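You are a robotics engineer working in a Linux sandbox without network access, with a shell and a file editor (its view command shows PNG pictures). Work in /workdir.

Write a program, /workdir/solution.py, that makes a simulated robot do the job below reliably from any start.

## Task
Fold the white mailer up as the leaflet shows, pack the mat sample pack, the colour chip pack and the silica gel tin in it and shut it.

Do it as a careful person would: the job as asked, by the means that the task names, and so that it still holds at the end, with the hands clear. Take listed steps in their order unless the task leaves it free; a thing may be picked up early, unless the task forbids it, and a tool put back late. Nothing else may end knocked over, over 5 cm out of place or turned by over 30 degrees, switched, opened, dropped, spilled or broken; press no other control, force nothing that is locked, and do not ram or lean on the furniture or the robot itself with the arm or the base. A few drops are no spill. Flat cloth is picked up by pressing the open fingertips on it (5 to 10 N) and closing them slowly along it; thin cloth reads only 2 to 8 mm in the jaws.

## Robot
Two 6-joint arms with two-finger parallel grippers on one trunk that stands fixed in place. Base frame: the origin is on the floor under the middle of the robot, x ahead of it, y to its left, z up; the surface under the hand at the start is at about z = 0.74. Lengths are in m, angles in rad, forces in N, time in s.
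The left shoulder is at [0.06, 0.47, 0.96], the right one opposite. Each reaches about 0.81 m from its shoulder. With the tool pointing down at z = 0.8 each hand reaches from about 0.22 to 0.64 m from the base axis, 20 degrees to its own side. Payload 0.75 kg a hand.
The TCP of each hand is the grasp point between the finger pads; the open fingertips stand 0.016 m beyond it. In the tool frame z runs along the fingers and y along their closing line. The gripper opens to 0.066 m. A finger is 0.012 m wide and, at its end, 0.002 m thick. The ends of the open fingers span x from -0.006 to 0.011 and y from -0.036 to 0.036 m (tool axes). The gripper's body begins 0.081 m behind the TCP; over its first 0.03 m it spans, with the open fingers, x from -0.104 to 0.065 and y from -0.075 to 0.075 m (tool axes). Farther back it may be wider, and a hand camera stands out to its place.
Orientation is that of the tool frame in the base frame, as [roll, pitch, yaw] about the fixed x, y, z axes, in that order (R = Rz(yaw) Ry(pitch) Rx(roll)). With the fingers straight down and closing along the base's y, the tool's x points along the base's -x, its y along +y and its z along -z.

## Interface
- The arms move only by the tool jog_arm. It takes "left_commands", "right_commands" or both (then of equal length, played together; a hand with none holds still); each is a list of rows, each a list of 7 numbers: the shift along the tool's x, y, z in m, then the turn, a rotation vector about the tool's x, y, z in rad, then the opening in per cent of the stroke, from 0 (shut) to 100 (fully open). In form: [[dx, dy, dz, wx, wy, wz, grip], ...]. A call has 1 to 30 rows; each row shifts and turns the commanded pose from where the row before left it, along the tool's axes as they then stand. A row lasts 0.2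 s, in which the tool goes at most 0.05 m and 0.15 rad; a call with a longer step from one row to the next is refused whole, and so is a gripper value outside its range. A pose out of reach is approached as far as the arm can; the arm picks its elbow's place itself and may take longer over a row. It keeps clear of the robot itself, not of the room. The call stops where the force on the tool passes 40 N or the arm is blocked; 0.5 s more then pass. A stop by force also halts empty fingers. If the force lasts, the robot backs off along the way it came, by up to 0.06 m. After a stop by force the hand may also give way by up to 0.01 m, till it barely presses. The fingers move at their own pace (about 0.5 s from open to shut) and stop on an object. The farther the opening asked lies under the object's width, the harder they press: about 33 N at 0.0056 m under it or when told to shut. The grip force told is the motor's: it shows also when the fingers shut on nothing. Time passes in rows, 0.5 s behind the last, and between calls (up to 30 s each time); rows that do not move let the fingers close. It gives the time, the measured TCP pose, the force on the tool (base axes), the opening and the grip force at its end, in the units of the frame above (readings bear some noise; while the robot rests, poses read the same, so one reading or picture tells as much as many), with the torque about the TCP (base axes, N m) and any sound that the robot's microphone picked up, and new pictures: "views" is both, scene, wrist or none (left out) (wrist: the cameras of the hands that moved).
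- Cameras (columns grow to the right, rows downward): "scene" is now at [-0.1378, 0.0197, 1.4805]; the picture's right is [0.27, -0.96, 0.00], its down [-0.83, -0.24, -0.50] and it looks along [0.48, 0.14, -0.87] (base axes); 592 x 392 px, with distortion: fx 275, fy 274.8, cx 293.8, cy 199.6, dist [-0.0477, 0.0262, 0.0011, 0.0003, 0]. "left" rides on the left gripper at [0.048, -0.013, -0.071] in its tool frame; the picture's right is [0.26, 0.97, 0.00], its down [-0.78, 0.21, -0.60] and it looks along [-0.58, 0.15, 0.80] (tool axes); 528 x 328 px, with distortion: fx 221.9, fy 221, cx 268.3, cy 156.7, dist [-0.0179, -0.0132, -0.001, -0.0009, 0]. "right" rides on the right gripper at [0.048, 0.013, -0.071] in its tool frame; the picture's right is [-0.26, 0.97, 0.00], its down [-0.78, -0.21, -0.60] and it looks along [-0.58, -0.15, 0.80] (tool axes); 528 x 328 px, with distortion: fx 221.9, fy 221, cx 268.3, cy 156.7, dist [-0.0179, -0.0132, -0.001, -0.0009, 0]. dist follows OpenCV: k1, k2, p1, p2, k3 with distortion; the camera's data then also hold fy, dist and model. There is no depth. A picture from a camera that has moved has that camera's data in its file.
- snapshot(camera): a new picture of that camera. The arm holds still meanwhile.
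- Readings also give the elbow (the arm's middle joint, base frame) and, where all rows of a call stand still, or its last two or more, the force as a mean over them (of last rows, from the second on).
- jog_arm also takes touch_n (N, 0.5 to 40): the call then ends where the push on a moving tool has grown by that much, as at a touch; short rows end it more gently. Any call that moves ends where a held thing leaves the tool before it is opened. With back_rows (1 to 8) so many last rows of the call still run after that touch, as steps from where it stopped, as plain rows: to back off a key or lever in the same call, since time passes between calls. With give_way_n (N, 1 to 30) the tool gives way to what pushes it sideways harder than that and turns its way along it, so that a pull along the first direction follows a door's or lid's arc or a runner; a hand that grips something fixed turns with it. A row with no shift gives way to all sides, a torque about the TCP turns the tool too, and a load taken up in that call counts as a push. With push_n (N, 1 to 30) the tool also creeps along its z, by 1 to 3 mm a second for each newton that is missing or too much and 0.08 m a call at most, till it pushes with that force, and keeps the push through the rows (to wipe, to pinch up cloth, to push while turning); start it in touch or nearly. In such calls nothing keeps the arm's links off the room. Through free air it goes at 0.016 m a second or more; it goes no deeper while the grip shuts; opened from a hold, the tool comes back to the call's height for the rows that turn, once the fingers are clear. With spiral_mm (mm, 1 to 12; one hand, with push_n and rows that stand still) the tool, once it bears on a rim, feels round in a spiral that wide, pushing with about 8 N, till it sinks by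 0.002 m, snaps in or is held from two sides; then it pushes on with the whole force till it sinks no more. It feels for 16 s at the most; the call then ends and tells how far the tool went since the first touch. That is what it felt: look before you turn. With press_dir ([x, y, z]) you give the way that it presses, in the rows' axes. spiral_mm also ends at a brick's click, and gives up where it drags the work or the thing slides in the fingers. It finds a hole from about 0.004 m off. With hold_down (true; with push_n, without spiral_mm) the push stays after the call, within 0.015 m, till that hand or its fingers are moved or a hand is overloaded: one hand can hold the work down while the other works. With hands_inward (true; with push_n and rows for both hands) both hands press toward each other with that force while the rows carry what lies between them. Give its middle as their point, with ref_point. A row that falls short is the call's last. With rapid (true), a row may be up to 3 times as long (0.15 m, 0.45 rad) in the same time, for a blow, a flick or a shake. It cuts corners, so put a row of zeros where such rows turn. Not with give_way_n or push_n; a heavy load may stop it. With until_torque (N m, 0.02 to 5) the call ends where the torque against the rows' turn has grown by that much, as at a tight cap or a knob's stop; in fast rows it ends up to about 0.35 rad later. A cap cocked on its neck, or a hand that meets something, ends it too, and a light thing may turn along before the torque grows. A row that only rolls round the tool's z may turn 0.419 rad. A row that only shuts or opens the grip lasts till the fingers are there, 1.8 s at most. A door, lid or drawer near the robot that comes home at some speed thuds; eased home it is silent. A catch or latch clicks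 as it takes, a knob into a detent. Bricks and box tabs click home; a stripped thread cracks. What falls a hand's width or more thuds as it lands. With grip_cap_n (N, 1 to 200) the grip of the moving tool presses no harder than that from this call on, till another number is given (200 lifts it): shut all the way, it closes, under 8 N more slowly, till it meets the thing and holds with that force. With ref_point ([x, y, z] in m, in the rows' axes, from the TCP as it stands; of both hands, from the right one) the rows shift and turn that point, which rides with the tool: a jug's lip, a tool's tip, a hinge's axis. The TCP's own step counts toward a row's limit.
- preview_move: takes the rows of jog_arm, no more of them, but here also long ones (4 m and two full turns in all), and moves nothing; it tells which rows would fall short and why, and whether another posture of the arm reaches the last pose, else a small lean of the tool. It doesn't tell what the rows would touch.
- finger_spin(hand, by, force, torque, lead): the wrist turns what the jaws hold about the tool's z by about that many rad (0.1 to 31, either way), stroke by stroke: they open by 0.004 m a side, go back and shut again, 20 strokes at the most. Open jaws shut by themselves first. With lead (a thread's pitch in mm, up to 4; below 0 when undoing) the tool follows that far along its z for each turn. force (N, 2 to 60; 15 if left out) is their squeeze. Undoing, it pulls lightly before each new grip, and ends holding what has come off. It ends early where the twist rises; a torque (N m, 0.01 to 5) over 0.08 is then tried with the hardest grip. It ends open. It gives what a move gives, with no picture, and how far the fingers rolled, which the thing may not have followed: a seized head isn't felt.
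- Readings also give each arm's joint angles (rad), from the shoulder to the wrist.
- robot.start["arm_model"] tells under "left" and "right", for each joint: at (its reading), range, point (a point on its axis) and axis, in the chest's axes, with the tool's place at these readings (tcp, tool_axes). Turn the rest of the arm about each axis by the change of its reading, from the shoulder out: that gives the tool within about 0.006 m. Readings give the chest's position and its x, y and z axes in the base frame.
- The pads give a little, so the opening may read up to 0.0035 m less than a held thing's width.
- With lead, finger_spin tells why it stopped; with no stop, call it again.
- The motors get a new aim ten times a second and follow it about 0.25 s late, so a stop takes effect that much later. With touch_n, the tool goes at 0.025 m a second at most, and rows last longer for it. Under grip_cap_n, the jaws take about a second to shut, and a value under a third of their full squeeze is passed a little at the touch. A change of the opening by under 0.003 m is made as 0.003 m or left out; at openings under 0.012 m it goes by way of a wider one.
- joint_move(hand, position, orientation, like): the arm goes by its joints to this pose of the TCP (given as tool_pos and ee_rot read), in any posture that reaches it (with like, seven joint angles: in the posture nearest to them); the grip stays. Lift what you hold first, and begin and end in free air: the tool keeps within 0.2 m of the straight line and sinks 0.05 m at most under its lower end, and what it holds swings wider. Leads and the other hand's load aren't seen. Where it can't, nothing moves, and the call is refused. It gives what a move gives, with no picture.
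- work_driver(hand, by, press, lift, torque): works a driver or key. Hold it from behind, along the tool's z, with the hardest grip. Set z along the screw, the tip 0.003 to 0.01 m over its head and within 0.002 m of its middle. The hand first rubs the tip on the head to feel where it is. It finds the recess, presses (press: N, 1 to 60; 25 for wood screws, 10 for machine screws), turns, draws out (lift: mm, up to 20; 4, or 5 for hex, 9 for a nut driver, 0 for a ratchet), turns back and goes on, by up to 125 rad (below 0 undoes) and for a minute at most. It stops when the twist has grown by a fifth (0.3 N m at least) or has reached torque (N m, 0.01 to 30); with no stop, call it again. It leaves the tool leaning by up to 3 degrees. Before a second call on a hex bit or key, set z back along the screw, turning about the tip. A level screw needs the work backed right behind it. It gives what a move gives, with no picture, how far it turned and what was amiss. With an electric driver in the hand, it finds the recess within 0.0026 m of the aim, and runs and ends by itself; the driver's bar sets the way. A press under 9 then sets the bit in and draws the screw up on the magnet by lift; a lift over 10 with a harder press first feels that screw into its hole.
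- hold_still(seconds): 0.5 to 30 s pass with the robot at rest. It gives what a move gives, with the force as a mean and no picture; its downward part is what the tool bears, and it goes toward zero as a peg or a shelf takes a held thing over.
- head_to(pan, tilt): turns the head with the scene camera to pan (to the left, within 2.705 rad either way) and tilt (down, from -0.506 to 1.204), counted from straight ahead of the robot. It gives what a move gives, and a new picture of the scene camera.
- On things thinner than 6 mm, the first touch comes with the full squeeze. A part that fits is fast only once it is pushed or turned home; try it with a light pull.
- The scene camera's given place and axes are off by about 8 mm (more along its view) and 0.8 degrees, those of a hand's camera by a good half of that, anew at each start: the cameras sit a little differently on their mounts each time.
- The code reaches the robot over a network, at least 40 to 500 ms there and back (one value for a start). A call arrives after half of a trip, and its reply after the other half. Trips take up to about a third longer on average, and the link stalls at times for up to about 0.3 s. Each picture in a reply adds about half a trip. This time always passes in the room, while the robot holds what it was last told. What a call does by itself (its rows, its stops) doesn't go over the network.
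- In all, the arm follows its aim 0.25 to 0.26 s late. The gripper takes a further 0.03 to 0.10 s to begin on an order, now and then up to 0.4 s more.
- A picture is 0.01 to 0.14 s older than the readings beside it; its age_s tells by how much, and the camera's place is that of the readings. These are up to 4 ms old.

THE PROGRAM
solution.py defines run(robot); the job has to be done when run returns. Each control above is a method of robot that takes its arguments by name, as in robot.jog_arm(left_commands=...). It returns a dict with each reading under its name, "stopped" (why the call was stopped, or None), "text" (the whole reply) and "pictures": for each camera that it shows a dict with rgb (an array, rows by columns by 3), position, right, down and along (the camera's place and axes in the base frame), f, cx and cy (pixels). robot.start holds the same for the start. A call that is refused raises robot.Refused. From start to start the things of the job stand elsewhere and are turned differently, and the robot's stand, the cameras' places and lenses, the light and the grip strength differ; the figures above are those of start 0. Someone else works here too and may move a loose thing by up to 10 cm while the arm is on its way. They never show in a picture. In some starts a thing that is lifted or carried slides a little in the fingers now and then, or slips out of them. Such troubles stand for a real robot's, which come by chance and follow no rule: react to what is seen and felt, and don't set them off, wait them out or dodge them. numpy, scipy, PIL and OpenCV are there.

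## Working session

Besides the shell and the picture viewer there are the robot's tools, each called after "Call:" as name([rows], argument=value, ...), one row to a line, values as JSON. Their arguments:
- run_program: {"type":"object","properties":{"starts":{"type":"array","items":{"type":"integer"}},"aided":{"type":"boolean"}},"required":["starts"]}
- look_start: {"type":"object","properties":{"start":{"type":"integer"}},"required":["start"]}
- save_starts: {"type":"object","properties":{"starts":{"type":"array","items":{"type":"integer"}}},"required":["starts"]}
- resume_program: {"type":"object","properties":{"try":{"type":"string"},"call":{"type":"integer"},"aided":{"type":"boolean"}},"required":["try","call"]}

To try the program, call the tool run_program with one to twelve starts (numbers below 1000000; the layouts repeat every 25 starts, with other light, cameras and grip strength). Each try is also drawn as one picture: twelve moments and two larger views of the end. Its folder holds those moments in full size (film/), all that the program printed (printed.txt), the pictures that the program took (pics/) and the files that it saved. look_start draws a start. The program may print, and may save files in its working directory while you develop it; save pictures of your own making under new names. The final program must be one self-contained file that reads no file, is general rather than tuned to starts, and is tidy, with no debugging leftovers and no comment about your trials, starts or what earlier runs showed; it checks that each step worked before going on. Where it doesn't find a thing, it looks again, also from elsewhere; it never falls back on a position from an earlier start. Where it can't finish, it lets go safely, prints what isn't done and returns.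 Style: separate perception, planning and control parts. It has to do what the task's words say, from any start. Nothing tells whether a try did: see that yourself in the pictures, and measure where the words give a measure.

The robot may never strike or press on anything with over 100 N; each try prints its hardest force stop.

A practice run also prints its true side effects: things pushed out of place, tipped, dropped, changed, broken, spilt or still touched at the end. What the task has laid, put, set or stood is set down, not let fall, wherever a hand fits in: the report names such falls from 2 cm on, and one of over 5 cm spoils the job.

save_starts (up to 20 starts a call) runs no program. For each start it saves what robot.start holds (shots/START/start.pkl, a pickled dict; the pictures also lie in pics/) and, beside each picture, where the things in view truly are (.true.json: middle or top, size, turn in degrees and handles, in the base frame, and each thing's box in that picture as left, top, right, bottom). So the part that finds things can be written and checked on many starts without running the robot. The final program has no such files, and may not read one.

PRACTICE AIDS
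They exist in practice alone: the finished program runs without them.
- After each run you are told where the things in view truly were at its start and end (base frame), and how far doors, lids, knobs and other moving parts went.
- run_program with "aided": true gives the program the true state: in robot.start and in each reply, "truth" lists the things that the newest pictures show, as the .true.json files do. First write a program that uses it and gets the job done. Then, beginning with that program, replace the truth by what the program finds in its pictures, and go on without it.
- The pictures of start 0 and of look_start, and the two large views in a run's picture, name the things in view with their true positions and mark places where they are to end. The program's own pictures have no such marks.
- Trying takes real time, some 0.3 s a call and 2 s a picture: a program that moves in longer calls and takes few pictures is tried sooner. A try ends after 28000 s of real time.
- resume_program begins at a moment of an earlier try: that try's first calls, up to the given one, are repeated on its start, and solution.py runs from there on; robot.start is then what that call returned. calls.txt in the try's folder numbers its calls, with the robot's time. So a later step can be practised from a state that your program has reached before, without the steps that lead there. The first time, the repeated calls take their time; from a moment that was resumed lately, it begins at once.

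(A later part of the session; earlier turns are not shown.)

```bash
cd /workdir; cat src/e_job.py dev.py exp.py mk.sh lg.sh
```

```text
# ======================================================================================
# The job
# ======================================================================================

class Job:
    def __init__(self, robot):
        self.hands = Hands(robot)
        self.arms = self.hands.arms
        self.box = None

    # ------------------------------------------------------------------------ getting ready

    def park(self):
        for hand in SIDE:
            self.hands.jump(hand, parked(hand))

    def find_flat_blank(self):
        for pan, tilt in ((0.0, 0.98), (0.35, 0.9), (-0.35, 0.9), (0.0, 0.7)):
            view = self.hands.look_from_head(pan, tilt)
            blank, score = find_blank(view)
            if score > 0.6:
                self.box = Fit([view], blank, doubt=(10 * MM, 0.06), widths=(4, 3, 2.5)).mailer
                return
        raise Trouble('the flat mailer is not to be seen')

    def calibrate(self):
        """Learn the arms' errors from pictures of the flat blank in various postures."""
        outlooks = ((0, 88, 0, 0.27), (-25, 62, 90, 0.24), (20, 60, 140, 0.25), (25, 62, -90, 0.24),
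                    (-20, 60, -140, 0.25), (-35, 72, 0, 0.26), (0, 75, 60, 0.26), (0, 75, -60, 0.26))
        for hand, arm in self.arms.items():
            used = 0
            for outlook in outlooks:
                goal = viewpoint(hand, self.box.at([0, 50, 0]), *outlook)
                if goal is None or used == 6:
                    continue
                self.hands.jump(hand, goal)
                picture = self.hands.picture(hand)
                blank = self.hands.calibration.add(hand, picture, arm.q, arm.seat(picture), arm.opening, self.box)
                if blank is not None:
                    self.box, used = blank, used + 1
            self.hands.jump(hand, parked(hand))
            if used < 3:
                raise Trouble(f'the {hand} camera does not make out the blank')

    def locate_blank(self):
        """Find the flat blank again through both hands' cameras."""
        views = []
        for hand in SIDE:
            goal = viewpoint(hand, self.box.at([0, 30, 0]), -15, 85, 0, 0.3)
            self.hands.jump(hand, goal.but(opening=STROKE))
            views.append(self.hands.look(hand))
        self.box = Fit(views, self.box, doubt=(15 * MM, 0.1), widths=(20, 12, 8, 5, 3, 2.5)).mailer

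    def sight(self, hand):
        """Correct the mailer's pose by a look from where a hand is."""
        view = self.hands.look(hand)
        keep(self, view)
        loose = [name for name, fold in self.box.folds.items() if fold > 5]
        fit = Fit([view], self.box, loose, doubt=(8 * MM, 0.05), widths=(20, 12, 8, 5, 3, 2.5), fold_doubt=4.0)
        self.box = fit.mailer
        sighted(self, fit)

    def slide_blank(self, target):
        """Press on the blank with both hands and take it toward a target pose."""
        places, tools, poses = plan_slide(self.box, target)
        paths = {hand: pressing(self.box.at(places[hand]), tools[hand]) for hand in SIDE}
        for hand, path in paths.items():
            self.hands.jump(hand, path[0].but(UP * 0.03), *path)
        self.hands.move(paths, pace=0.012)
        self.bear_down(17.0, *SIDE)
        pressed = {hand: self.arms[hand].goal for hand in SIDE}
        held = {hand: self.box.local(self.arms[hand].pose[0]) for hand in SIDE}
        self.hands.move({hand: [pressed[hand].but(pose.at(held[hand]) - self.box.at(held[hand])) for pose in poses]
                         for hand in SIDE}, pace=0.012)
        for _ in range(3):
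            lags = {hand: (poses[-1].at(held[hand]) - self.arms[hand].pose[0]) * [1, 1, 0] for hand in SIDE}
            if max(map(np.linalg.norm, lags.values())) < 2.5 * MM:
                break
            self.hands.move({hand: [self.arms[hand].goal.but(np.clip(lags[hand], -0.012, 0.012))] for hand in SIDE},
                            pace=0.004)
        self.release(*SIDE)
        self.box = poses[-1]

    def release(self, *hands):
        """Ease off where the fingertips are, then lift them."""
        paths = {}
        for hand in hands:
            eased = self.arms[hand].goal.but(tip=self.arms[hand].pose[0], push=np.zeros(3))
            paths[hand] = [eased, eased.but(UP * 0.006), eased.but(UP * 0.06)]
        self.hands.move(paths, pace=0.015)

    def bear_down(self, force, *hands):
        """Press with about that force from where the fingertips come to rest."""
        for share in (0.5, 1.0):
            self.hands.move({hand: [self.arms[hand].goal.but(tip=self.arms[hand].pose[0], push=-UP * force * share)]
                             for hand in hands})

    def hover(self, hand, place, axes):
        path = pressing(self.box.at([*place, CARD]), axes)
        self.hands.jump(hand, path[0].but(UP * 0.07), *path)
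        self.hands.go(hand, path[0], pace=0.012)

    def hold(self, hand, place, axes, force=20.0, hovering=False):
        if not hovering:
            self.hover(hand, place, axes)
        self.hands.go(hand, *pressing(self.box.at([*place, CARD]), axes), pace=0.01)
        self.bear_down(force, hand)

    def pinch_up(self, hand, name, place, azimuth, tilt, squeeze):
        """Start a fold: one finger bears on the card, the other grips the flap's edge and tilts it up.

        The jaws are kept from closing so far that the first finger could wedge itself into the crease.
        """
        arm, panel = self.arms[hand], PANELS[name]
        edge = np.max(panel.outline @ panel.outward[:2])
        span, narrow = (edge - panel.outward[:2] @ place) * MM, (edge - panel.outward @ panel.pivot - 0.9) * MM
        for look in (True, False):
            foot, upright = self.box.at([*place, CARD]), self.box.tool(azimuth, 90)
            outward = self.box.axes @ panel.outward
            landing = pinching(foot + UP * 2.7 * MM, outward, upright, -5.0, STROKE)
            if look:
                self.hands.jump(hand, landing.but(UP * 0.06), landing, pinching(foot, outward, upright, tilt, span))
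                self.hands.go(hand, landing.but(UP * 0.06))
                self.sight(hand)
        self.hands.go(hand, landing.but(UP * 0.03), landing.but(UP * 0.005), pace=0.008)
        self.hands.settle(hand)
        self.hands.go(hand, landing.but(-UP * 1.5 * MM), pace=0.004)
        self.bear_down(31.0, hand)
        pressed = arm.goal
        for slant in np.arange(-4.4, 1.5, 0.5):
            rocked = pressed.but(-UP * np.radians(slant + 5) * STROKE / 2,
                                 axes=pinching(foot, outward, upright, slant, STROKE).axes)
            self.hands.go(hand, rocked)
            if arm.torque @ np.cross(outward, UP) < -0.35:
                break
        foot = foot + arm.pose[0] - pinching(foot, outward, upright, slant, STROKE).tip
        push = pressed.push - 2.5 * outward
        shut = pinching(foot, outward, upright, slant, span).but(opening=narrow, push=push)
        self.hands.go(hand, shut, shut, shut, grip_cap_n=squeeze)
        gripped = arm.opening
        e0 = err(self, hand)
        foot = foot + arm.pose[0] - pinching(foot, outward, upright, slant, gripped).tip
        if narrow + 0.5 * MM < gripped < STROKE - 0.6 * MM:
            try:
                self.hands.go(hand, *[pinching(foot, outward, upright, angle, gripped).but(opening=narrow, push=push)
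                                      for angle in spaced(slant, tilt, 3)], pace=0.008)
                self.hands.wait(15)
            except Trouble:
                pass
        log('  pinch', name, round(slant, 1), round(gripped * 1000, 1), e0, round(arm.opening * 1000, 1), self.hands.robot.last[hand+'_grasp_force'], err(self, hand))
        widening = arm.goal.axes[:, 1] * finger_toward(arm.goal.axes, outward) * (STROKE - arm.opening) / 2
        opened = arm.goal.but(tip=arm.pose[0] + widening, push=-UP * 3, opening=STROKE)
        self.hands.go(hand, opened, grip_cap_n=200)
        clear = opened.but(-0.012 * opened.axes[:, 2], push=np.zeros(3))
        self.hands.go(hand, clear, clear.but(UP * 0.06), pace=0.012)
        self.box = self.box.folded({name: 0.47 * tilt})

    def reach(self, stroke):
        way_in = stroke.way_in()
        self.hands.jump(stroke.hand, *way_in, *stroke.goals)
        self.hands.go(stroke.hand, *way_in[:-1], pace=0.01)
        self.hands.settle(stroke.hand, 1.5 * MM)
        self.hands.go(stroke.hand, way_in[-1], pace=0.008)

    def overbend(self, stroke, seconds, leave):
        """Bend a crease well past its place and hold it there, so that it stays near its place."""
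        self.hands.go(stroke.hand, *stroke.goals, pace=0.008)
        self.hands.wait(seconds)
        see(self, stroke.hand, 'held ' + stroke.crease)
        back = stroke.way_back()
        self.hands.go(stroke.hand, *back, *[back[-1].but(self.box.axes @ shift * MM) for shift in leave], pace=0.015)
        self.box = self.box.folded({stroke.crease: resting(min(stroke.folds[-1], 143))})


# ---------------------------------------------------------------- development harness
import pickle, os, time, traceback
np.set_printoptions(precision=1, suppress=True, linewidth=220)
_f = open('log.txt', 'w')
def log(*a): print(*a, file=_f, flush=True)
TN={'front wall':'front','back wall':'back','lid':'lid','tuck flap':'tuck'}
for _w,_m in (('left','-'),('right','+')):
    for _a,_b in (('outer wall','outer'),('wall top','top'),('inner wall','inner'),('front ear','front ear'),('back ear','back ear'),('lid wing','wing')): TN[f'{_w} {_a}']=_b+_m
def true_folds(r): return {TN[t['name'][13:]]:t['now'] for t in r.get('truth') or [] if t['name'][13:] in TN and 'now' in t}
def tru(r,only=None):
    o=[f"box {np.array(t['centre'])*1000} {t['yaw']:.0f} t{t['tilt']}" for t in r.get('truth') or [] if t['name']=='white mailer']
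    return ' '.join(o+sorted(f"{k.replace(' ear','E')}={v:.0f}" for k,v in true_folds(r).items() if abs(v)>0.7 and (only is None or any(k.startswith(x) for x in only))))
class Proxy:
    def __init__(s,robot,n=0): s.robot=robot; s.n=n; s.start=robot.start; s.Refused=robot.Refused; s.last=robot.start; s.pic=None
    def __getattr__(s,name):
        def f(**k):
            r=getattr(s.robot,name)(**k); s.n+=1; s.last=r
            if r.get('pictures'): s.pic=r
            ex=[l[:200] for l in r['text'].split('\n') if l and not l.startswith(('clock','left_','right_','chest','head','left joints','right joints','stops so'))]
            if ex and name!='snapshot': log('   !',s.n,*ex)
            return r
        return f
def keep(J,view,tag=''):
    """store a view with the truth for offline work"""
    pickle.dump(dict(picture=view.picture,place=view.place,axes=view.axes,doubt=view.doubt,truth=J.hands.robot.last.get('truth'),box=(J.box.x,J.box.y,J.box.yaw,J.box.folds) if J.box else None,
        arms={h:(a.pose,a.opening) for h,a in J.arms.items()}),open(f'view{J.hands.robot.n:03d}{tag}.pkl','wb'))
def err(J,h):
    a=J.arms[h]; p,R=a.pose; return f"{h[0]} e{J.box.axes.T@(p-a.goal.tip)*1000} F{J.box.axes.T@a.force}"
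def flat(o):
    if isinstance(o,dict): return {k:flat(v) for k,v in o.items()}
    if type(o) in (list,tuple): return type(o)(flat(v) for v in o)
    if type(o).__name__ in ('Goal','Mailer','Pack'): return ('OBJ',type(o).__name__,flat(o.__dict__))
    return o
def unflat(o):
    if isinstance(o,dict): return {k:unflat(v) for k,v in o.items()}
    if type(o) is tuple and len(o)==3 and isinstance(o[0],str) and o[0]=='OBJ':
        x=object.__new__(globals()[o[1]]); x.__dict__.update(unflat(o[2])); return x
    if type(o) in (list,tuple): return type(o)(unflat(v) for v in o)
    return o
def mark(J,name):
    n=J.hands.robot.n
    pickle.dump(flat(dict(n=n,job={k:v for k,v in J.__dict__.items() if k not in('hands','arms')},cal=J.hands.calibration.__dict__,arms={h:{k:v for k,v in a.__dict__.items() if k!='calibration'} for h,a in J.arms.items()})),open(f'mark_{name}.pkl','wb'))
    log('== mark',name,n)
def run(robot):
    t0=time.time(); P=Proxy(robot); J=Job(P)
    if RESUME:
        s=unflat(pickle.load(open('/workdir/runs/'+RESUME,'rb'))); P.n=s['n']; J.__dict__.update(s['job']); J.hands.calibration.__dict__.update(s['cal'])
        for h,a in J.arms.items(): a.__dict__.update(s['arms'][h])
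    try: exp(J)
    except Exception: log(traceback.format_exc()[-900:])
    log('calls',P.n,'time',round(time.time()-t0))
RESUME=None
def true_box(J):
    r=J.hands.robot.last
    if globals().get('DRY'): return J.box
    t=[t for t in r['truth'] if t['name']=='white mailer'][0]
    J.box=J.box.folded(true_folds(r)); return J.box
def sighted(J,fit):
    r=J.hands.robot.last; t=[t for t in r.get('truth') or [] if t['name']=='white mailer']
    if t:
        t=t[0]; F=true_folds(r); b=fit.mailer
        log(f"   sight {fit.agreeing}/{fit.expected} d({(b.x-t['centre'][0])*1000:.1f},{(b.y-t['centre'][1])*1000:.1f},{np.degrees(wrap(b.yaw-np.radians(t['yaw']))):.1f})",*[f"{k.replace(' ear','E')}:{b.folds[k]:.0f}/{v:.0f}" for k,v in F.items() if abs(b.folds[k]-v)>3])
def see(J,h,tag,only=None): J.hands.picture('scene'); log(tag,err(J,h),tru(J.hands.robot.last,only))
def look_true(J): J.hands.picture('scene'); return true_box(J)
RESUME='028_start7/mark_slid.pkl'
def chk(J):
    if globals().get('DRY'): return
    t=[t for t in J.hands.robot.last['truth'] if t['name']=='white mailer'][0]; assert np.hypot(t['centre'][0]-J.box.x,t['centre'][1]-J.box.y)<0.02,'moved'
def pinches(J):
    H=J.hands
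    for hand,name,foot,up,tilt,sq in (('left','inner-',(-163,0),90,34,7.5),('right','inner+',(163,0),90,34,7.5),('right','front',(75,-49.5),180,31,9)):
        for attempt in range(3):
            J.pinch_up(hand,name,foot,up,tilt,sq); see(J,hand,f'{name}'); true_box(J)
            if J.box.folds[name]>10: break
        if hand=='left': H.jump('left',parked('left'))
    H.jump('right',parked('right')); mark(J,'pinched')
def prop(J):
    H=J.hands; B=J.box
    J.hold('left',(-45,-100),B.tool(0,62,-90),8); see(J,'left','rocked')
    S=back_stroke(B,10,98); J.reach(S); see(J,'right','under'); chk(J)
    J.release('left'); see(J,'right','propped')
    J.hold('left',(-30,-25),B.tool(30,70,90)); see(J,'right','holding')
    J.overbend(S,10,[(70,5,0),(70,5,60)]); J.release('left'); see(J,'right','back'); true_box(J); chk(J); J.sight('left'); true_box(J); mark(J,'prop')
def walls(J):
    H=J.hands; B=J.box
    J.hold('left',(-80,30),B.tool(0,52,90))
    S=front_stroke(J.box); J.reach(S); J.overbend(S,20,[(0,-5,60)]); see(J,'right','front'); J.release('left'); true_box(J); chk(J); J.sight('right'); B=true_box(J); mark(J,'front')
    H.jump('right',parked('right')); J.hold('left',(-145,-25),B.tool(15,52,-45),26)
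    S=back_stroke(J.box,J.box.folds['back']-4,149); J.reach(S); J.overbend(S,20,[(70,10,0)]); J.release('left'); see(J,'right','back'); true_box(J); chk(J); J.sight('left'); true_box(J); mark(J,'back')
def ears(J,s):
    H=J.hands; B=J.box; h=HAND_AT[s]
    H.jump(h,parked(h)); J.hold(OTHER[h],(-45*s,0),sided(B,s,30,80,90))
    for wall in ('front','back'):
        S=ear_stroke(J.box,wall,s); J.reach(S); J.overbend(S,15,[(50*s,0,30),(60*s,0,80)]); see(J,h,wall+' ear'); chk(J); true_box(J)
    J.release(OTHER[h]); H.go(OTHER[h],J.arms[OTHER[h]].goal.but(UP*0.04)); mark(J,'ears'+MARK[s])
def roll(J,s):
    H=J.hands; B=J.box; h=HAND_AT[s]
    S=side_stroke(B,s); J.reach(S)
    for i in range(0,len(S.goals),4): H.go(h,*S.goals[i:i+4],pace=0.008); see(J,h,f'roll {i}',('outer','top','inner'))
def exp(J):
    pinches(J); prop(J); walls(J); ears(J,-1); ears(J,1)
    if globals().get('DRY'): J.hold('left',(-50,-5),J.box.tool(15,68,90)); roll(J,1)
cd /workdir; cat src/[a-e]_*.py dev.py "$@" > solution.py; python -m pyflakes solution.py 2>/dev/null | grep -v 'imported but\|redefinition' ; python -c "import ast;ast.parse(open('solution.py').read())"
cd /workdir; d=$(ls -d runs/* | tail -1); echo $d; ln -sfn $d last; cat $d/log.txt
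```

```bash
cd /workdir; cat src/b_perception.py; cat hand.py search.py dry.py lib.py mont.py
```

```text
# ======================================================================================
# Perception
# ======================================================================================

class View:
    """A picture, its lens, and the best known pose of its camera."""

    def __init__(self, picture, place=None, axes=None, doubt=(8 * MM, 0.014)):
        self.picture, self.doubt = picture, doubt
        self.place, self.axes = given_pose(picture) if place is None else (place, axes)
        self.rgb = np.asarray(picture['rgb'])[..., :3]
        self.red, self.green, self.blue = (gaussian_filter(self.rgb[..., c].astype(np.float32), 0.7)
                                           for c in range(3))
        self.white = max(np.percentile(self.blue, 97), 120.0)
        self.card = (self.blue > 0.7 * self.red) & (self.blue > 0.42 * self.white) & (self.red > 0.7 * self.blue)
        self.wood = (self.blue < 0.66 * self.red) & (self.green > self.blue) & (self.red > 0.2 * self.white)

    def pose(self, nudge=None):
        if nudge is None:
            return self.place, self.axes
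        return self.place + nudge[:3], turn(nudge[3:]) @ self.axes

    def project(self, points, nudge=None):
        """Pixels of points; those behind the camera land far outside the picture."""
        place, axes = self.pose(nudge)
        seen = (np.asarray(points) - place) @ axes
        depth = np.maximum(seen[..., 2], 1e-4)
        x, y = seen[..., 0] / depth, seen[..., 1] / depth
        lens = self.picture
        k1, k2, p1, p2 = lens.get('dist', (0, 0, 0, 0))[:4]
        r2 = np.minimum(x * x + y * y, 2.5)
        gain = 1 + k1 * r2 + k2 * r2 * r2
        return np.stack([lens['f'] * (x * gain + 2 * p1 * x * y + p2 * (r2 + 2 * x * x)) + lens['cx'],
                         lens.get('fy', lens['f']) * (y * gain + p1 * (r2 + 2 * y * y) + 2 * p2 * x * y)
                         + lens['cy']], -1)

    def inside(self, pixels, margin=3):
        size = np.array(self.rgb.shape[1::-1])
        return np.all((pixels >= margin) & (pixels <= size - 1 - margin), -1)

    @staticmethod
    def sample(image, pixels):
        return map_coordinates(image.astype(np.float32, copy=False), [pixels[..., 1], pixels[..., 0]], order=1)


def given_pose(picture):
    left, _, right = np.linalg.svd(np.column_stack([picture['right'], picture['down'], picture['along']]))
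    return np.array(picture['position'], float), left @ right


# ------------------------------------------------------------------- finding the flat blank

def table_grid(step, height, xs=(-0.1, 0.95), ys=(-0.7, 0.7)):
    """Points of a level grid at a height over the table; rows run along x, columns along y."""
    x, y = np.meshgrid(np.arange(*xs, step), np.arange(*ys, step), indexing='ij')
    return np.stack([x, y, np.full(x.shape, TABLE + height)], -1)


def find_blank(view, near=None):
    """The flat blank's rough pose by its outline, and how much of it is in evidence (0 to 1)."""
    step, half = 5 * MM, 62
    grid = table_grid(step, CARD * MM)
    pixels = view.project(grid)
    evidence = view.sample(view.card, pixels) - view.sample(view.wood, pixels)
    allowed = True if near is None else np.linalg.norm(grid - near.origin, axis=-1) < 0.13
    yaws = np.radians(np.arange(0, 360, 3)) if near is None else near.yaw + np.radians(np.arange(-12, 13, 3))
    best = (-np.inf, None)
    for yaw in yaws:
        shape, blank = np.zeros((2 * half + 1,) * 2, np.uint8), Mailer(0, 0, yaw)
        for name in PANELS:
            corners = blank.face(name)[:, 1::-1] / step + half
            cv2.fillConvexPoly(shape, np.round(corners * 8).astype(np.int32), 1, shift=3)
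        rim = cv2.dilate(shape, np.ones((9, 9), np.uint8)) - shape
        pattern = (shape / shape.sum() - rim / rim.sum()).astype(np.float32) / 2
        score = cv2.filter2D(evidence, -1, pattern, borderType=cv2.BORDER_CONSTANT) * allowed
        spot = np.unravel_index(score.argmax(), score.shape)
        if score[spot] > best[0]:
            best = (score[spot], Mailer(*grid[spot][:2], wrap(yaw)))
    return best[1], best[0]


# ------------------------------------------------------------ fitting the mailer to its edges

def rim_points(name, step=4.0):
    """Points along a panel's outline with their outward normals, but for the notch and tabs."""
    outline, points, normals = PANELS[name].outline, [], []
    for a, b in zip(outline, np.roll(outline, -1, 0)):
        count = int(np.linalg.norm(b - a) / step)
        points += [a + (b - a) * (i + 0.5) / count for i in range(count)]
        normals += [unit([b[1] - a[1], a[0] - b[0]])] * count
    points, normals = np.array(points), np.array(normals)
    x, y = np.abs(points).T
    keep = ~((points[:, 1] < -110) & (x < 13)) & ~((x > 224) & (np.abs(y - 27.5) < 12))
    return points[keep], np.c_[normals, np.zeros(len(normals))][keep]


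RIMS = {name: rim_points(name) for name in PANELS}


def first_hit(mailer, place, points, skip=None, grow=0.0):
    """How far along the rays from place (1 at the points) card is met; inf where none is."""
    nearest = np.full(len(points), np.inf)
    for name, panel in PANELS.items():
        if name == skip:
            continue
        start = mailer.local(place, name)
        rays = mailer.local(points, name) - start
        sides = unit(np.roll(panel.outline, -1, 0) - panel.outline)
        inward = np.c_[-sides[:, 1], sides[:, 0]]
        for height in (0.0, CARD):
            with np.errstate(divide='ignore', invalid='ignore'):
                along = (height - start[2]) / rays[:, 2]
                spots = start[:2] + along[:, None] * rays[:, :2]
                hit = (along > 0) & np.all(spots @ inward.T > np.sum(panel.outline * inward, 1) - grow, 1)
            nearest = np.where(hit, np.minimum(nearest, along), nearest)
    return nearest


class Outline:
    """The points of the mailer's outline that a view should show against the table."""

    def __init__(self, view, mailer, nudge=None, names=PANELS):
        place = view.pose(nudge)[0]
        self.parts = []
        for name in names:
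            flat, normals = RIMS[name]
            eye = mailer.local(place, name)
            points = np.c_[flat, np.full(len(flat), CARD if eye[2] > CARD / 2 else 0.0)]
            self.parts.append((name, points, normals))
        points, beyond = self.points(mailer), self.points(mailer, 6.0)
        along = np.concatenate([mailer.at(p + np.cross(UP, n), name) for name, p, n in self.parts])
        pixels = view.project(points, nudge)
        tangents = unit(view.project(along, nudge) - pixels)
        normals = tangents[:, ::-1] * [1, -1]
        apart = np.sum((view.project(beyond, nudge) - pixels) * normals, 1)
        self.keep = (view.inside(pixels) & (np.abs(apart) > 0.6) & (first_hit(mailer, place, points) > 0.98)
                     & np.isinf(first_hit(mailer, place, self.points(mailer, 4.5))))
        self.pixels, self.normals = pixels[self.keep], (normals * np.sign(apart)[:, None])[self.keep]
        self.names = np.concatenate([[name] * len(p) for name, p, _ in self.parts])[self.keep]

    def points(self, mailer, beyond=0.0):
        return np.concatenate([mailer.at(p + beyond * n, name) for name, p, n in self.parts])


def seek_edges(view, pixels, normals, width):
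    """Along each normal: the offset at which card gives way to table, and whether there is one."""
    steps = np.arange(-width - 3, width + 3.01, 0.5)
    line = pixels[:, None] + steps[:, None] * normals[:, None]
    blue = view.sample(view.blue, line)
    fall = blue[:, 5:-7] - blue[:, 7:-5]
    plausible = (view.sample(view.card, line)[:, :-12] > 0.5) & (view.sample(view.wood, line)[:, 12:] > 0.5)
    offsets = steps[6:-6]
    best = np.argmax(fall * plausible * (1 - 0.4 * (offsets / width) ** 2), 1)
    rows, index = np.arange(len(best)), np.clip(best, 1, fall.shape[1] - 2)
    before, peak, after = (fall[rows, index + k] for k in (-1, 0, 1))
    found = plausible[rows, index] & (peak > 0.04 * view.white) & (best == index) & (peak >= np.maximum(before, after))
    return offsets[index] + 0.25 * (before - after) / np.minimum(before - 2 * peak + after, -1e-6), found


def solve(residuals, values, sigmas, scale, rounds=3):
    """Robust least squares about zero priors. Gives the values and their information."""
    for _ in range(rounds):
        errors = residuals(values)
        slopes = np.column_stack([(residuals(values + probe) - errors) / 0.02
                                  for probe in np.diag(sigmas * 0.02)])
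        weights = 1 / (1 + (errors / scale) ** 2) / max(scale, 0.8) ** 2
        information = slopes.T @ (slopes * weights[:, None]) + np.eye(len(values))
        values = values - sigmas * np.linalg.solve(information, slopes.T @ (weights * errors) + values / sigmas)
    return values, information / np.outer(sigmas, sigmas)


class Fit:
    """The mailer fitted to the edges in some views, whose cameras may each be a little off."""

    def __init__(self, views, mailer, loose=(), doubt=(5 * MM, 0.05), widths=(8, 5, 3, 2.5), fold_doubt=12.0):
        def model(values):
            folds = {name: mailer.folds[name] + change for name, change in zip(loose, values[3:])}
            return mailer.folded(folds).placed(*(values[:3] + [mailer.x, mailer.y, mailer.yaw]))

        def nudges(values):
            return values[3 + len(loose):].reshape(-1, 6)

        def residuals(values):
            shape = model(values)
            return np.concatenate([
                np.sum((view.project(outline.points(shape)[outline.keep][found], nudge) - targets) * normals, 1)
                for view, nudge, (outline, found, targets, normals) in zip(views, nudges(values), matches)])

        sigmas = np.concatenate([[doubt[0], doubt[0], doubt[1]], [fold_doubt] * len(loose),
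                                 *[np.repeat(view.doubt, 3) for view in views]])
        values = np.zeros(len(sigmas))
        for width in widths:
            matches = []
            for view, nudge in zip(views, nudges(values)):
                outline = Outline(view, model(values), nudge)
                offsets, found = seek_edges(view, outline.pixels, outline.normals, width)
                targets = outline.pixels + offsets[:, None] * outline.normals
                matches.append((outline, found, targets[found], outline.normals[found]))
            values, self.information = solve(residuals, values, sigmas, width / 4, 2)
        self.mailer, self.nudges = model(values), nudges(values)
        self.agreeing = int(np.sum(np.abs(residuals(values)) < 1.2))
        self.expected = sum(len(match[1]) for match in matches)


# ----------------------------------------------------------------------- calibrating a hand

def fit_fingers(view, opening):
    """The nudge of a hand's camera that lays the open fingers on their outline.

    The view's pose is given in the tool frame. Gives the nudge and its information.
    """
    shade = gaussian_filter(np.minimum(view.rgb.max(2), 0.55 * view.white).astype(np.float32), 0.8)
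    nudge, sigmas = np.zeros(6), np.repeat([3.5 * MM, 0.006], 3)
    for width in (16, 10, 6, 3, 3):
        points, targets, normals = [], [], []
        for side in (1, -1):
            corners = finger_corners(opening, side)
            pixels = view.project(corners, nudge)
            hull = cv2.convexHull(pixels.astype(np.float32), returnPoints=False)[:, 0]
            for i, j in zip(hull, np.roll(hull, -1)):
                length = np.linalg.norm(pixels[j] - pixels[i])
                if min(i, j) > 3 or length < 8:
                    continue
                parts = np.arange(3.5, length - 3, 3) / length
                edge = corners[i] + parts[:, None] * (corners[j] - corners[i])
                normal = unit(pixels[j] - pixels[i])[::-1] * [1, -1]
                normal *= np.sign(normal @ (pixels[i] - pixels.mean(0)))
                steps = np.arange(-width, width + 0.1, 0.25)
                line = view.project(edge, nudge)[:, None] + steps[:, None] * normal
                profile = view.sample(shade, line)
                rise = profile[:, 4:] - profile[:, :-4]
                found = rise.max(1) > 14
                points += list(edge[found])
                targets += list(line[np.arange(len(line)), rise.argmax(1) + 2][found])
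                normals += [normal] * found.sum()
        if len(points) < 30:
            return np.zeros(6), np.diag(sigmas ** -2.0)
        nudge, information = solve(lambda n: np.sum((view.project(points, n) - targets) * normals, 1),
                                   nudge, sigmas, width / 3)
    return nudge, information


class Calibration:
    """What the motors cannot tell: each joint's offset, and how each camera sits on its hand."""

    OFFSET_DOUBT = np.array([12, 16, 14, 30, 25, 25]) * 1e-3

    def __init__(self):
        self.offsets = {hand: np.zeros(6) for hand in SIDE}
        self.mounts = {hand: np.zeros(6) for hand in SIDE}
        self.finger_fits = {hand: [] for hand in SIDE}
        self.sightings = []

    @staticmethod
    def camera(hand, q, seat, offsets, mount):
        tcp, axes = forward(hand, q + offsets)
        return tcp + axes @ (seat[0] + mount[:3]), axes @ turn(mount[3:]) @ seat[1]

    def view(self, hand, picture, q, seat, doubt=(1.2 * MM, 0.004)):
        return View(picture, *self.camera(hand, q, seat, self.offsets[hand], self.mounts[hand]), doubt)

    def add(self, hand, picture, q, seat, opening, blank):
        """Take in a picture of the flat blank. Gives the blank's improved pose, or None."""
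        view = self.view(hand, picture, q, seat, (15 * MM, 0.06))
        seen = find_blank(view, blank)[0]
        fit = Fit([view], seen, doubt=(1e-6, 1e-6), widths=(18, 12, 8, 5, 3, 3))
        if fit.agreeing < 70:
            return None
        self.finger_fits[hand].append(fit_fingers(View(picture, *seat), opening))
        place, axes = view.pose(fit.nudges[0])
        spread = np.linalg.inv(fit.information[3:, 3:]) + np.diag(np.repeat([0.8 * MM, 0.003], 3) ** 2)
        weight = np.linalg.cholesky(np.linalg.inv(spread)).T
        self.sightings.append((hand, q, seat, seen.axes.T @ (place - seen.origin), seen.axes.T @ axes,
                               weight @ np.kron(np.eye(2), seen.axes)))
        return self.adjust(blank)

    def adjust(self, blank):
        """Find the offsets, mounts and blank's pose that best explain all sightings."""
        def unpack(values):
            return ({hand: values[12 * i:12 * i + 12].reshape(2, 6) for i, hand in enumerate(SIDE)},
                    blank.placed(*(values[24:] + [blank.x, blank.y, blank.yaw])))

        def residuals(values):
            arms, pose = unpack(values)
            errors = [values[24:] / [0.02, 0.02, 0.05]]
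            for hand, (offsets, mount) in arms.items():
                errors += [offsets / self.OFFSET_DOUBT, priors[hand][1] @ (mount - priors[hand][0])]
            for hand, q, seat, seen_place, seen_axes, weight in self.sightings:
                place, axes = self.camera(hand, q, seat, *arms[hand])
                errors.append(weight @ np.r_[pose.axes.T @ (place - pose.origin) - seen_place,
                                             turn_of(pose.axes.T @ axes @ seen_axes.T)])
            return np.concatenate(errors)

        priors = {}
        for hand, fits in self.finger_fits.items():
            fits = fits or [(np.zeros(6), np.diag(np.repeat([3.5 * MM, 0.006], 3) ** -2.0))]
            priors[hand] = (np.median([nudge for nudge, _ in fits], 0),
                            np.linalg.cholesky(np.mean([information for _, information in fits], 0)).T)
        start = np.concatenate([np.r_[self.offsets[hand], self.mounts[hand]] for hand in SIDE] + [np.zeros(3)])
        arms, pose = unpack(least_squares(residuals, start, loss='soft_l1', f_scale=2.0, x_scale=0.01,
                                          max_nfev=12).x)
        for hand, (offsets, mount) in arms.items():
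            self.offsets[hand], self.mounts[hand] = offsets, mount
        return pose
# rough hand model for dry checks (tool frame, mm from TCP)
def hand_boxes(h,opening):
    return {'cam':((24,-13*SIDE[h]-14,-102),(65,-13*SIDE[h]+14,-72)),'rail':((-30,-76,-104),(24,76,-76)),'motor':((-42,-18,-132),(10,18,-96)),'d405':((-112,-24,-135),(-42,24,-83)),'wrist':((-32,-32,-220),(32,32,-132))}
def _boxpts(lo,hi,st=8):
    g=np.stack(np.meshgrid(*[np.linspace(a,b,max(2,int((b-a)/st)+1)) for a,b in zip(lo,hi)],indexing='ij'),-1).reshape(-1,3)
    return g[np.any((g==lo)|(g==hi),1)]/1000
def hand_points(h,opening):
    P={k:_boxpts(*b) for k,b in hand_boxes(h,opening).items()}
    F=[]
    for s in(1,-1):
        for L in np.arange(0.01,97,4):
            c=finger_corners(opening,s,L)[4:]; c[:,0]=np.clip(c[:,0],-.029,.025); c[:,1]=np.clip(c[:,1],-opening/2-.027,opening/2+.027)
            u,v=np.meshgrid(*[np.linspace(0,1,2+int(L/12))]*2); u=u.reshape(-1,1);v=v.reshape(-1,1); F.append((c[0]*(1-v)+c[1]*v)*(1-u)+(c[2]*(1-v)+c[3]*v)*u)
    P['fing']=np.vstack(F); return P
def placed_points(h,g): return {k:g.tip+(v-TIP)@g.axes.T for k,v in hand_points(h,g.opening).items()}
def hand_gap(gl,gr):
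    from scipy.spatial import cKDTree
    if np.linalg.norm(gl.tip-gr.tip)>0.42: return (999,'')
    A=placed_points('left',gl);B=placed_points('right',gr); T=cKDTree(np.vstack(list(B.values())))
    return min((round(T.query(v)[0].min()*1000),k) for k,v in A.items())
def _panel_pts(name):
    o=PANELS[name].outline; g=np.stack(np.meshgrid(np.arange(o[:,0].min(),o[:,0].max(),5),np.arange(o[:,1].min(),o[:,1].max(),5)),-1).reshape(-1,2)
    s=unit(np.roll(o,-1,0)-o); n=np.c_[-s[:,1],s[:,0]]; g=g[np.all(g@n.T>=np.sum(o*n,1),1)]
    p=np.vstack([g,rim_points(name,2.0)[0]]); return np.c_[p,np.full(len(p),1.5)]
PPTS={n:_panel_pts(n) for n in PANELS}
def clearance(h,g,shape,extra={}):
    """{(part,panel):mm}; 'tip' is the last 20 mm of a finger"""
    out={}; o=g.opening*500
    clouds={n:shape.at(p,n) for n,p in PPTS.items()}|extra
    for n,P in clouds.items():
        if np.min(np.linalg.norm(P-g.tip,axis=1))>0.26: continue
        p=((P-g.tip)@g.axes+TIP)*1000
        for k,(lo,hi) in hand_boxes(h,g.opening).items():
            d=np.maximum(np.array(lo)-p,p-np.array(hi)); out[k,n]=np.min(np.linalg.norm(np.maximum(d,0),axis=1)+np.minimum(d.max(1),0))-1.5
        b=15.5-p[:,2]; y=np.abs(p[:,1])-o
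        d=np.stack([-b,b-97,(np.maximum(-1.8-.42*b,-29)-p[:,0])*.95,(p[:,0]-np.minimum(9.2+.25*b,25))*.98,.085*b-y,(y-np.minimum(2.4+.43*b,27))*.92],1)
        d=np.linalg.norm(np.maximum(d,0),axis=1)+np.minimum(d.max(1),0)-1.5
        out['tip',n]=np.min(np.where(b<20,d,99)); out['fing',n]=np.min(np.where(b>=20,d,99))
    for k,v in placed_points(h,g).items():
        if k!='fing':
            out[k,'table']=(v[:,2].min()-.74)*1000
        out[k,'deck']=np.min(np.maximum(v[:,0]-0.215,v[:,2]-0.835))*1000
    return out
def report(h,goals,shapes,other=None,limit=6,tag='',extra={}):
    worst={}
    for i,(g,s) in enumerate(zip(goals,shapes)):
        c=clearance(h,g,s,extra)
        if other is not None: d,k=hand_gap(*((g,other) if h=='left' else (other,g))); c['hand',k]=d-8
        for k,d in c.items():
            if d<(limit if k[0] not in('tip',) else -1.5) and d<worst.get(k,(99,))[0]: worst[k]=(round(d,1),i)
    print(tag,'bend %d room %.2f'%choose_bend(h,goals),'n',len(goals),' '.join(f'{k[0]}/{k[1]}:{d}@{i}' for k,(d,i) in sorted(worst.items(),key=lambda t:t[1])))
    return worst
# orientation search along a stroke; use after exec(lib.py)
from multiprocessing import Pool
from scipy.spatial import cKDTree
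def cloud(shape,name,extra=None):
    P=[];own=[]
    for n,p in PPTS.items():
        k=len(rim_points(n,2.0)[0]); q=np.vstack([p[:-k][::3],p[-k:][::2]]); P.append(shape.at(q,n)); own+=[n in name]*len(q)
    if extra is not None: P.append(extra); own+=[False]*len(extra)
    return np.vstack(P),np.array(own)
_CS={h:np.vstack([np.array(np.meshgrid(*zip(lo,hi))).reshape(3,-1).T/1000-TIP for lo,hi in hand_boxes(h,0).values()]) for h in SIDE}
def fast_clear(h,g,P,own,touch=None):
    cs=g.tip+_CS[h]@g.axes.T
    c=min((cs[:,2].min()-.743)*1000,np.min(np.maximum(cs[:,0]-0.215,cs[:,2]-0.835))*1000)
    if c<-12: return c
    p=((P-g.tip)@g.axes+TIP)*1000; o=g.opening*500; near=p[(p[:,2]<-45)]
    for k,(lo,hi) in hand_boxes(h,g.opening).items():
        if len(near): d=np.maximum(np.array(lo)-near,near-np.array(hi)); c=min(c,np.min(np.linalg.norm(np.maximum(d,0),axis=1)+np.minimum(d.max(1),0))-1.5)
    m=(p[:,2]<40)&(np.abs(p[:,0])<55)&(np.abs(p[:,1])<o+55); p=p[m]; own=own[m]
    if not len(p): return c
    b=15.5-p[:,2]; y=np.abs(p[:,1])-o
    d=np.stack([-b,b-97,(np.maximum(-1.8-.42*b,-29)-p[:,0])*.95,(p[:,0]-np.minimum(9.2+.25*b,25))*.98,.085*b-y,(y-np.minimum(2.4+.43*b,27))*.92],1)
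    d=np.linalg.norm(np.maximum(d,0),axis=1)+np.minimum(d.max(1),0)-1.5
    if touch is not None and o>0: own=own&(p[:,1]*touch>0)
    return min(c,np.min(np.where(own,np.where(b>45,d*4+6,99),d*1.5)))
def roomy(q): return q is not None and abs(q[4])>0.28 and q[2]>0.35 and min(np.min(q-Q_MIN),np.min(Q_MAX-q))>0.15
def _one(i):
    h,mk,shape,name,O,bend,extra=_JOB[i]; P,own=cloud(shape,name,extra); out=[]
    for o in O:
        r=mk(shape.tool(*o[:3]),o[3]*MM)
        if r is None: continue
        g,touch,pen=r; q=posture(h,g.tip,g.axes,bend)
        if not roomy(q): continue
        tipz=(g.tip+finger_ends(g.axes,g.opening))[:,2].min()*1000-740
        c=min(fast_clear(h,g,P,own,touch),tipz*3)
        if c>-8: out.append((o,q,c,pen))
    return out
def search(h,steps,azs,els,rolls,ops=(0,),extra=None,want=16,bends=(1,-1),smooth=1.0):
    """steps: (label,make_goal(axes,opening)->(goal,touching side,penalty),shape,panels)"""
    global _JOB
    O=[(a,e,r,o) for a in azs for e in els for r in rolls for o in ops]
    for bend in bends:
        _JOB=[(h,mk,s,n,O,bend,extra) for _,mk,s,n in steps]
        with Pool(2) as p: C=p.map(_one,range(len(steps)))
        if not all(C): print('bend',bend,'none at',[s[0] for s,c in zip(steps,C) if not c]); continue
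        cost=None;back=[]
        for i,c in enumerate(C):
            pen=np.array([max(0,want-x[2])**2/20+x[3] for x in c]); Q=np.array([np.r_[x[1],np.radians(x[0])*[1,1,1,.6]] for x in c])
            if cost is None: cost=pen
            else:
                D=((Q**2).sum(1)[:,None]+(Qp**2).sum(1)[None]-2*Q@Qp.T)*4*smooth+cost[None]; back.append(D.argmin(1)); cost=D.min(1)+pen
            Qp=Q
        j=[cost.argmin()]
        for b in back[::-1]: j.append(b[j[-1]])
        print('bend',bend,'cost %.1f'%cost.min(),' | '.join(f'{s[0]}: {tuple(int(v) for v in c[k][0])} c{c[k][2]:.0f} p{c[k][3]:.1f} q5 {c[k][1][4]:.1f}' for s,c,k in zip(steps,C,j[::-1])))
def facer(shape,name,place,steep=25):
    """push on the outer face with the outer finger; penalty for a steep wedge at the rim"""
    n=outer_normal(shape,name)
    def mk(ax,op):
        side=finger_toward(ax,n) or 1
        if op>0 and abs(ax[:,1]@n)<0.3: return None
        sides=[side] if op>0 else (1,-1)
        g=on_face(shape,name,place,ax,op,sides); gap=(g.tip-touching(shape.at([*place,0],name),n,ax,op,sides).tip)@n/MM
        return g,side,(gap/steep*3)**2/3
    return mk
def _hold(a):
    h,box,clouds,T,place,O=_JOB+(a,); out=[]
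    return out
def holder(h,box,shapes,others,places,azs,els,rolls,top=4,op=0.0):
    """others: goals of the other hand"""
    global _JOB
    P=np.vstack([cloud(s,())[0] for s in shapes]); P=P[P[:,2]>TABLE+0.004]; P=P[np.unique(np.round(P/0.004),axis=0,return_index=True)[1]]
    if len(others):
        Q=np.vstack([v for g in others for v in placed_points(OTHER[h],g).values()]); Q=Q[np.unique(np.round(Q/0.008),axis=0,return_index=True)[1]]
    else: Q=np.zeros((1,3))
    _JOB=(h,box,P,Q,[(a,e,r) for a in azs for e in els for r in rolls],op)
    with Pool(2) as p: R=sum(p.map(_hold,places),[])
    for r in sorted(R,reverse=True)[:top]: print('  hold',r)
def _hold(place):
    h,box,P,Q,O,op=_JOB; out=[]
    for o in O:
        ax=box.tool(*o); g=touching(box.at([*place,CARD]),UP,ax,op)
        if not any(roomy(posture(h,g.tip,ax,b)) and roomy(posture(h,g.tip+UP*0.08,ax,b)) for b in (1,-1)): continue
        c=fast_clear(h,g,P,np.zeros(len(P),bool))
        if c<0: continue
        c2=fast_clear(h,g,Q,np.zeros(len(Q),bool))-10
        out.append((round(min(c,c2,25)+0.02*o[1],1),round(c),round(c2),place,o))
    return sorted(out,reverse=True)[:1]
B0=Mailer(0.413,0,-np.pi/2,{'inner+':21,'inner-':21,'front':19})
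# dry run of solution.py's exp with a perfect robot: python dry.py
import os,sys,pickle; os.makedirs('/tmp/dry',exist_ok=True); os.chdir('/tmp/dry')
G={}; exec(compile(open('/workdir/solution.py').read(),'solution.py','exec'),G); exec(open('/workdir/hand.py').read(),G); np=G['np']
class Fake:
    class Refused(Exception): pass
    def __init__(s): s.d=pickle.load(open('/workdir/shots/7/start.pkl','rb')); s.d['text']=''; s.start=s.d
    def __getattr__(s,n): return lambda **k: dict(s.d,pictures={} if n in('jog_arm','joint_move') else s.d['pictures'])
H=G['Hands']; om=H.move; A=G['Arm']; oro=A.row_to; trace=[]; JOB=[]
oi=G['Job'].__init__
def init(s,r): oi(s,r); JOB.append(s)
G['Job'].__init__=init
Go=G['Goal']; ob=Go.but; Go.shape=None
def but(s,*a,**k):
    g=ob(s,*a,**k)
    if np.linalg.norm(g.tip-s.tip)<0.0005 or 'push' in k: g.shape=s.shape
    return g
Go.but=but
oa=G['Stroke'].add
def add(s,shape,*a,**k): oa(s,shape,*a,**k); s.goals[-1].shape=shape
G['Stroke'].add=add
obt=G['between']
def between(a,b,t):
    g=obt(a,b,t)
    if b.shape is not None: g.shape=b.shape if a.shape is None else b.shape.folded({k:a.shape.folds[k]*(1-t)+v*t for k,v in b.shape.folds.items()})
    return g
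G['between']=between
def row_to(s,g): trace.append((s.hand,g,s.solve(g))); return oro(s,g)
A.row_to=row_to
def move(s,paths,*a,**k):
    trace.clear(); cur={h:x.goal for h,x in s.arms.items()}; om(s,paths,*a,**k)
    T={h:[t for t in trace if t[0]==h] for h in paths}; n=len(next(iter(T.values()))); W={}; last=None
    for i in list(range(0,n,2))+[n-1]:
        for h in T: cur[h]=T[h][i][1]
        last=next((cur[h].shape for h in T if cur[h].shape is not None),last and last.folded({k:min(v,max(JOB[0].box.folds[k],0.6*v)) for k,v in last.folds.items()}) if False else None)
        shape=last or JOB[0].box
        for h in cur:
            if cur[h] is None: continue
            for key,d in G['clearance'](h,cur[h],shape).items():
                if d<{'tip':-3,'fing':1}.get(key[0],6) and d<W.get((h[0],)+key,(99,))[0]: W[(h[0],)+key]=(round(d),i)
        d,kk=G['hand_gap'](cur['left'],cur['right'])
        if d<15 and d<W.get(('gap',),(99,))[0]: W['gap',]=(d,i)
    q=np.array([t[2] for t in trace]); room=min(np.min(q-G['Q_MIN']),np.min(G['Q_MAX']-q),np.abs(q[:,4]).min())
    if W or room<0.09:
        f=sys._getframe(1); f=f.f_back if f.f_code.co_name=='go' else f
        print(f' call {s.robot.n} {f.f_code.co_name}:{f.f_lineno} n{n} room {room:.2f}',' '.join(f"{'/'.join(k)}:{d}@{i}" for k,(d,i) in sorted(W.items(),key=lambda t:t[1])[:7]))
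H.move=move
A.pose=property(lambda s:(s.goal.tip,s.goal.axes) if s.goal else (np.zeros(3),np.eye(3)))
orr=A.read
def read(s,r): orr(s,r); s.torque=np.zeros(3); s.opening=0.0615 if s.goal and 0.0575<s.goal.opening<0.0595 else s.goal.opening if s.goal else 0.066
A.read=read
G['DRY']=True; G['see']=lambda *a:None; G['Job'].sight=lambda s,h:None; G['err']=lambda J,h:''; G['log']=lambda *a: print(*a) if len(sys.argv)>1 or 'Trace' in str(a) or 'rror' in str(a) or 'Trouble' in str(a) else None; G['run'](Fake())
import pickle,time,json,glob,sys
for _f in sorted(glob.glob('/workdir/src/[a-e]_*.py')): exec(compile(open(_f).read(),_f,'exec'))
np.set_printoptions(precision=1,suppress=True,linewidth=200)
def save(n,im): cv2.imwrite('/workdir/v/'+n+'.png',im[...,::-1])
def seat_of(r,h):
    P=np.array(r[h+'_tool_pos']);S=Rotation.from_euler('xyz',r[h+'_ee_rot']).as_matrix();c,R=given_pose(r['pictures'][h])
    return inverse(h,P,S),(S.T@(c-P),S.T@R)
def draw(view,m,nudge=None,sc=2,im=None,col=(255,0,0)):
    if im is None: im=cv2.resize(view.rgb,None,fx=sc,fy=sc,interpolation=cv2.INTER_CUBIC)
    pl=view.pose(nudge)[0]
    for n in PANELS:
        f,_=RIMS[n]; P=m.at(np.c_[f,np.full(len(f),CARD if m.local(pl,n)[2]>1.5 else 0)],n); ok=first_hit(m,pl,P)>0.97
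        uv=view.project(P,nudge); ok&=view.inside(uv)
        for u in (uv[ok]+.5)*sc-.5: cv2.circle(im,(int(round(u[0])),int(round(u[1]))),1 if sc>1 else 0,col,-1)
    return im
exec(open('/workdir/hand.py').read())
def load_view(f):
    d=pickle.load(open(f,'rb')); v=View(d['picture'],d['place'],d['axes'],d['doubt']); b=d['box']; return v,Mailer(*b),d
import sys,glob
from PIL import Image, ImageDraw
# mont.py out cols scale files...
out,cols,sc=sys.argv[1],int(sys.argv[2]),float(sys.argv[3])
fs=sys.argv[4:]
ims=[Image.open(f).convert('RGB') for f in fs]
w=int(max(i.width for i in ims)*sc);h=int(max(i.height for i in ims)*sc)
W=Image.new('RGB',(w*cols,h*((len(ims)+cols-1)//cols)))
for j,(f,i) in enumerate(zip(fs,ims)):
    i=i.resize((int(i.width*sc),int(i.height*sc)),Image.LANCZOS)
    ImageDraw.Draw(i).text((3,3),f.split('/')[-1][:-4],fill=(255,255,0))
    W.paste(i,((j%cols)*w,(j//cols)*h))
W.save(out)
```

```bash
cd /workdir; sh lg.sh; ls last/ last/film last/pics | head -80
```

```text
runs/047_start7
   sight 79/150 d(-0.2,-1.0,-0.8)
  pinch inner- -2.4 59.2 l e[0.7 0.2 0. ] F[-4.5 -4.3 21.2] 57.5 0.1 l e[1.8 0.2 0.7] F[-3.  -2.4 20.3]
inner- l e[-1.9  3.6  2. ] F[ 1.   1.6 -2.3] box [417.   2. 742.] -92 t0 inner-=1
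   sight 87/150 d(0.4,-1.3,-0.0)
  pinch inner- -1.9 59.7 l e[ 1.1 -0.3  0.2] F[-3.5 -3.3 21.4] 58.3 3.9 l e[1.  0.1 0.7] F[-2.6  1.4 23.2]
inner- l e[-1.  -0.4 -1.4] F[ 1.8  1.4 -2.2] box [418.   2. 742.] -92 t0 inner-=17
   sight 77/143 d(-1.3,-1.6,0.1)
  pinch inner+ -3.4 64.0 r e[ 1.2  0.2 -0.2] F[ 6.7 -5.1 25.1] 61.2 4.8 r e[-0.9 -3.4 -3.8] F[ 2.7 -1.5 19.7]
inner+ r e[ 1.  -0.2 -2.2] F[ 0.6  0.3 -1.9] box [418.   3. 742.] -92 t0 inner+=17
   sight 149/236 d(-1.2,-3.7,0.3)
  pinch front -0.9 63.5 r e[ 0.3 -0.3 -0. ] F[ 5.9 -5.7 21.5] 61.5 4.7 r e[-2.5  1.1  2.1] F[-1.2 -2.5 21.9]
front r e[1.1 1.6 0.5] F[ 0.5 -0.1 -1.9] box [418.   2. 742.] -91 t0 front=15 inner+=17
== mark pinched 154
rocked l e[ 0.  0. -0.] F[-0.5 -1.3  3.5] box [417.   2. 751.] -91 t10 front=10 inner-=17
under r e[18.7 16.7  6. ] F[ 7.1 -4.9 18.4] box [417.   2. 751.] -91 t10 front=10
propped r e[17.3 16.7  6.2] F[ 4.9 -3.1 16.5] box [419.   2. 746.] -90 t5 front=12 wing+=2
holding r e[14.2 15.4  6.4] F[ 3.7 -0.2 15.8] box [417.   6. 741.] -90 t0 back=4 front=12 lid=2 wing+=7
held back r e[  1.2  -7.8 -14.9] F[-0.8  1.5 -2.2] box [417.   6. 741.] -90 t0 front=12 inner+=17
back r e[  4.3  -3.1 -17.8] F[-1.4  2.  -2.5] box [417.   6. 741.] -90 t0 front=12 inner-=17 wing+=26
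   sight 72/154 d(1.3,-5.3,-0.3) front:17/12
== mark prop 183
held front r e[-13.3 -16.3   8.3] F[ 11.6 -15.1  16.8] box [451.  16. 741.] -80 t0 backE-=1 front=70 inner-=17 wing-=1
front r e[-1.   0.   1.1] F[-2.4  1.  -2.5] box [441.   4. 741.] -81 t0 backE-=1 front=38 inner-=17 wing-=1
e 1205, in run
    try: exp(J)
         ~~~^^^
  File "solution.py", line 1257, in exp
    pinches(J); prop(J); walls(J); ears(J,-1); ears(J,1)
                         ~~~~~^^^
  File "solution.py", line 1243, in walls
    S=front_stroke(J.box); J.reach(S); J.overbend(S,20,[(0,-5,60)]); see(J,'right','front'); J.release('left'); true_box(J); chk(J); J.sight('right'); B=true_box(J); mark(J,'front')
                                                                                                                             ~~~^^^
  File "solution.py", line 1224, in chk
    t=[t for t in J.hands.robot.last['truth'] if t['name']=='white mailer'][0]; assert np.hypot(t['centre'][0]-J.box.x,t['centre'][1]-J.box.y)<0.02,'moved'
                                                                                       ^^^^^^^^^^^^^^^^^^^^^^^^^^^^^^^^^^^^^^^^^^^^^^^^^^^^^^^^^^^^
AssertionError: moved

calls 200 time 140
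last/:
calls.txt
film
film.png
log.txt
mark_pinched.pkl
mark_prop.pkl
pics
printed.txt
solution.py
view076.pkl
view097.pkl
view118.pkl
view135.pkl
view183.pkl

last/film:
00_128s.png
01_136s.png
02_171s.png
03_192s.png
04_224s.png
05_254s.png
06_295s.png
07_315s.png
08_346s.png
09_354s.png
10_400s.png
11_406s.png

last/pics:
099_scene.json
099_scene.png
102_left.json
102_left.png
123_scene.json
123_scene.png
126_left.json
126_left.png
146_scene.json
146_scene.png
150_right.json
150_right.png
166_scene.json
166_scene.png
169_right.json
169_right.png
189_scene.json
189_scene.png
196_scene.json
196_scene.png
203_scene.json
203_scene.png
205_scene.json
205_scene.png
211_scene.json
211_scene.png
216_scene.json
216_scene.png
219_scene.json
219_scene.png
220_left.json
220_left.png
236_scene.json
236_scene.png
238_scene.json
238_scene.png
```

```bash
cd /workdir; python mont.py v/m.png 3 0.9 last/pics/{196,203,205,211,216,219,236,238}_scene.png last/pics/220_left.png
```

```text
(no output)
```

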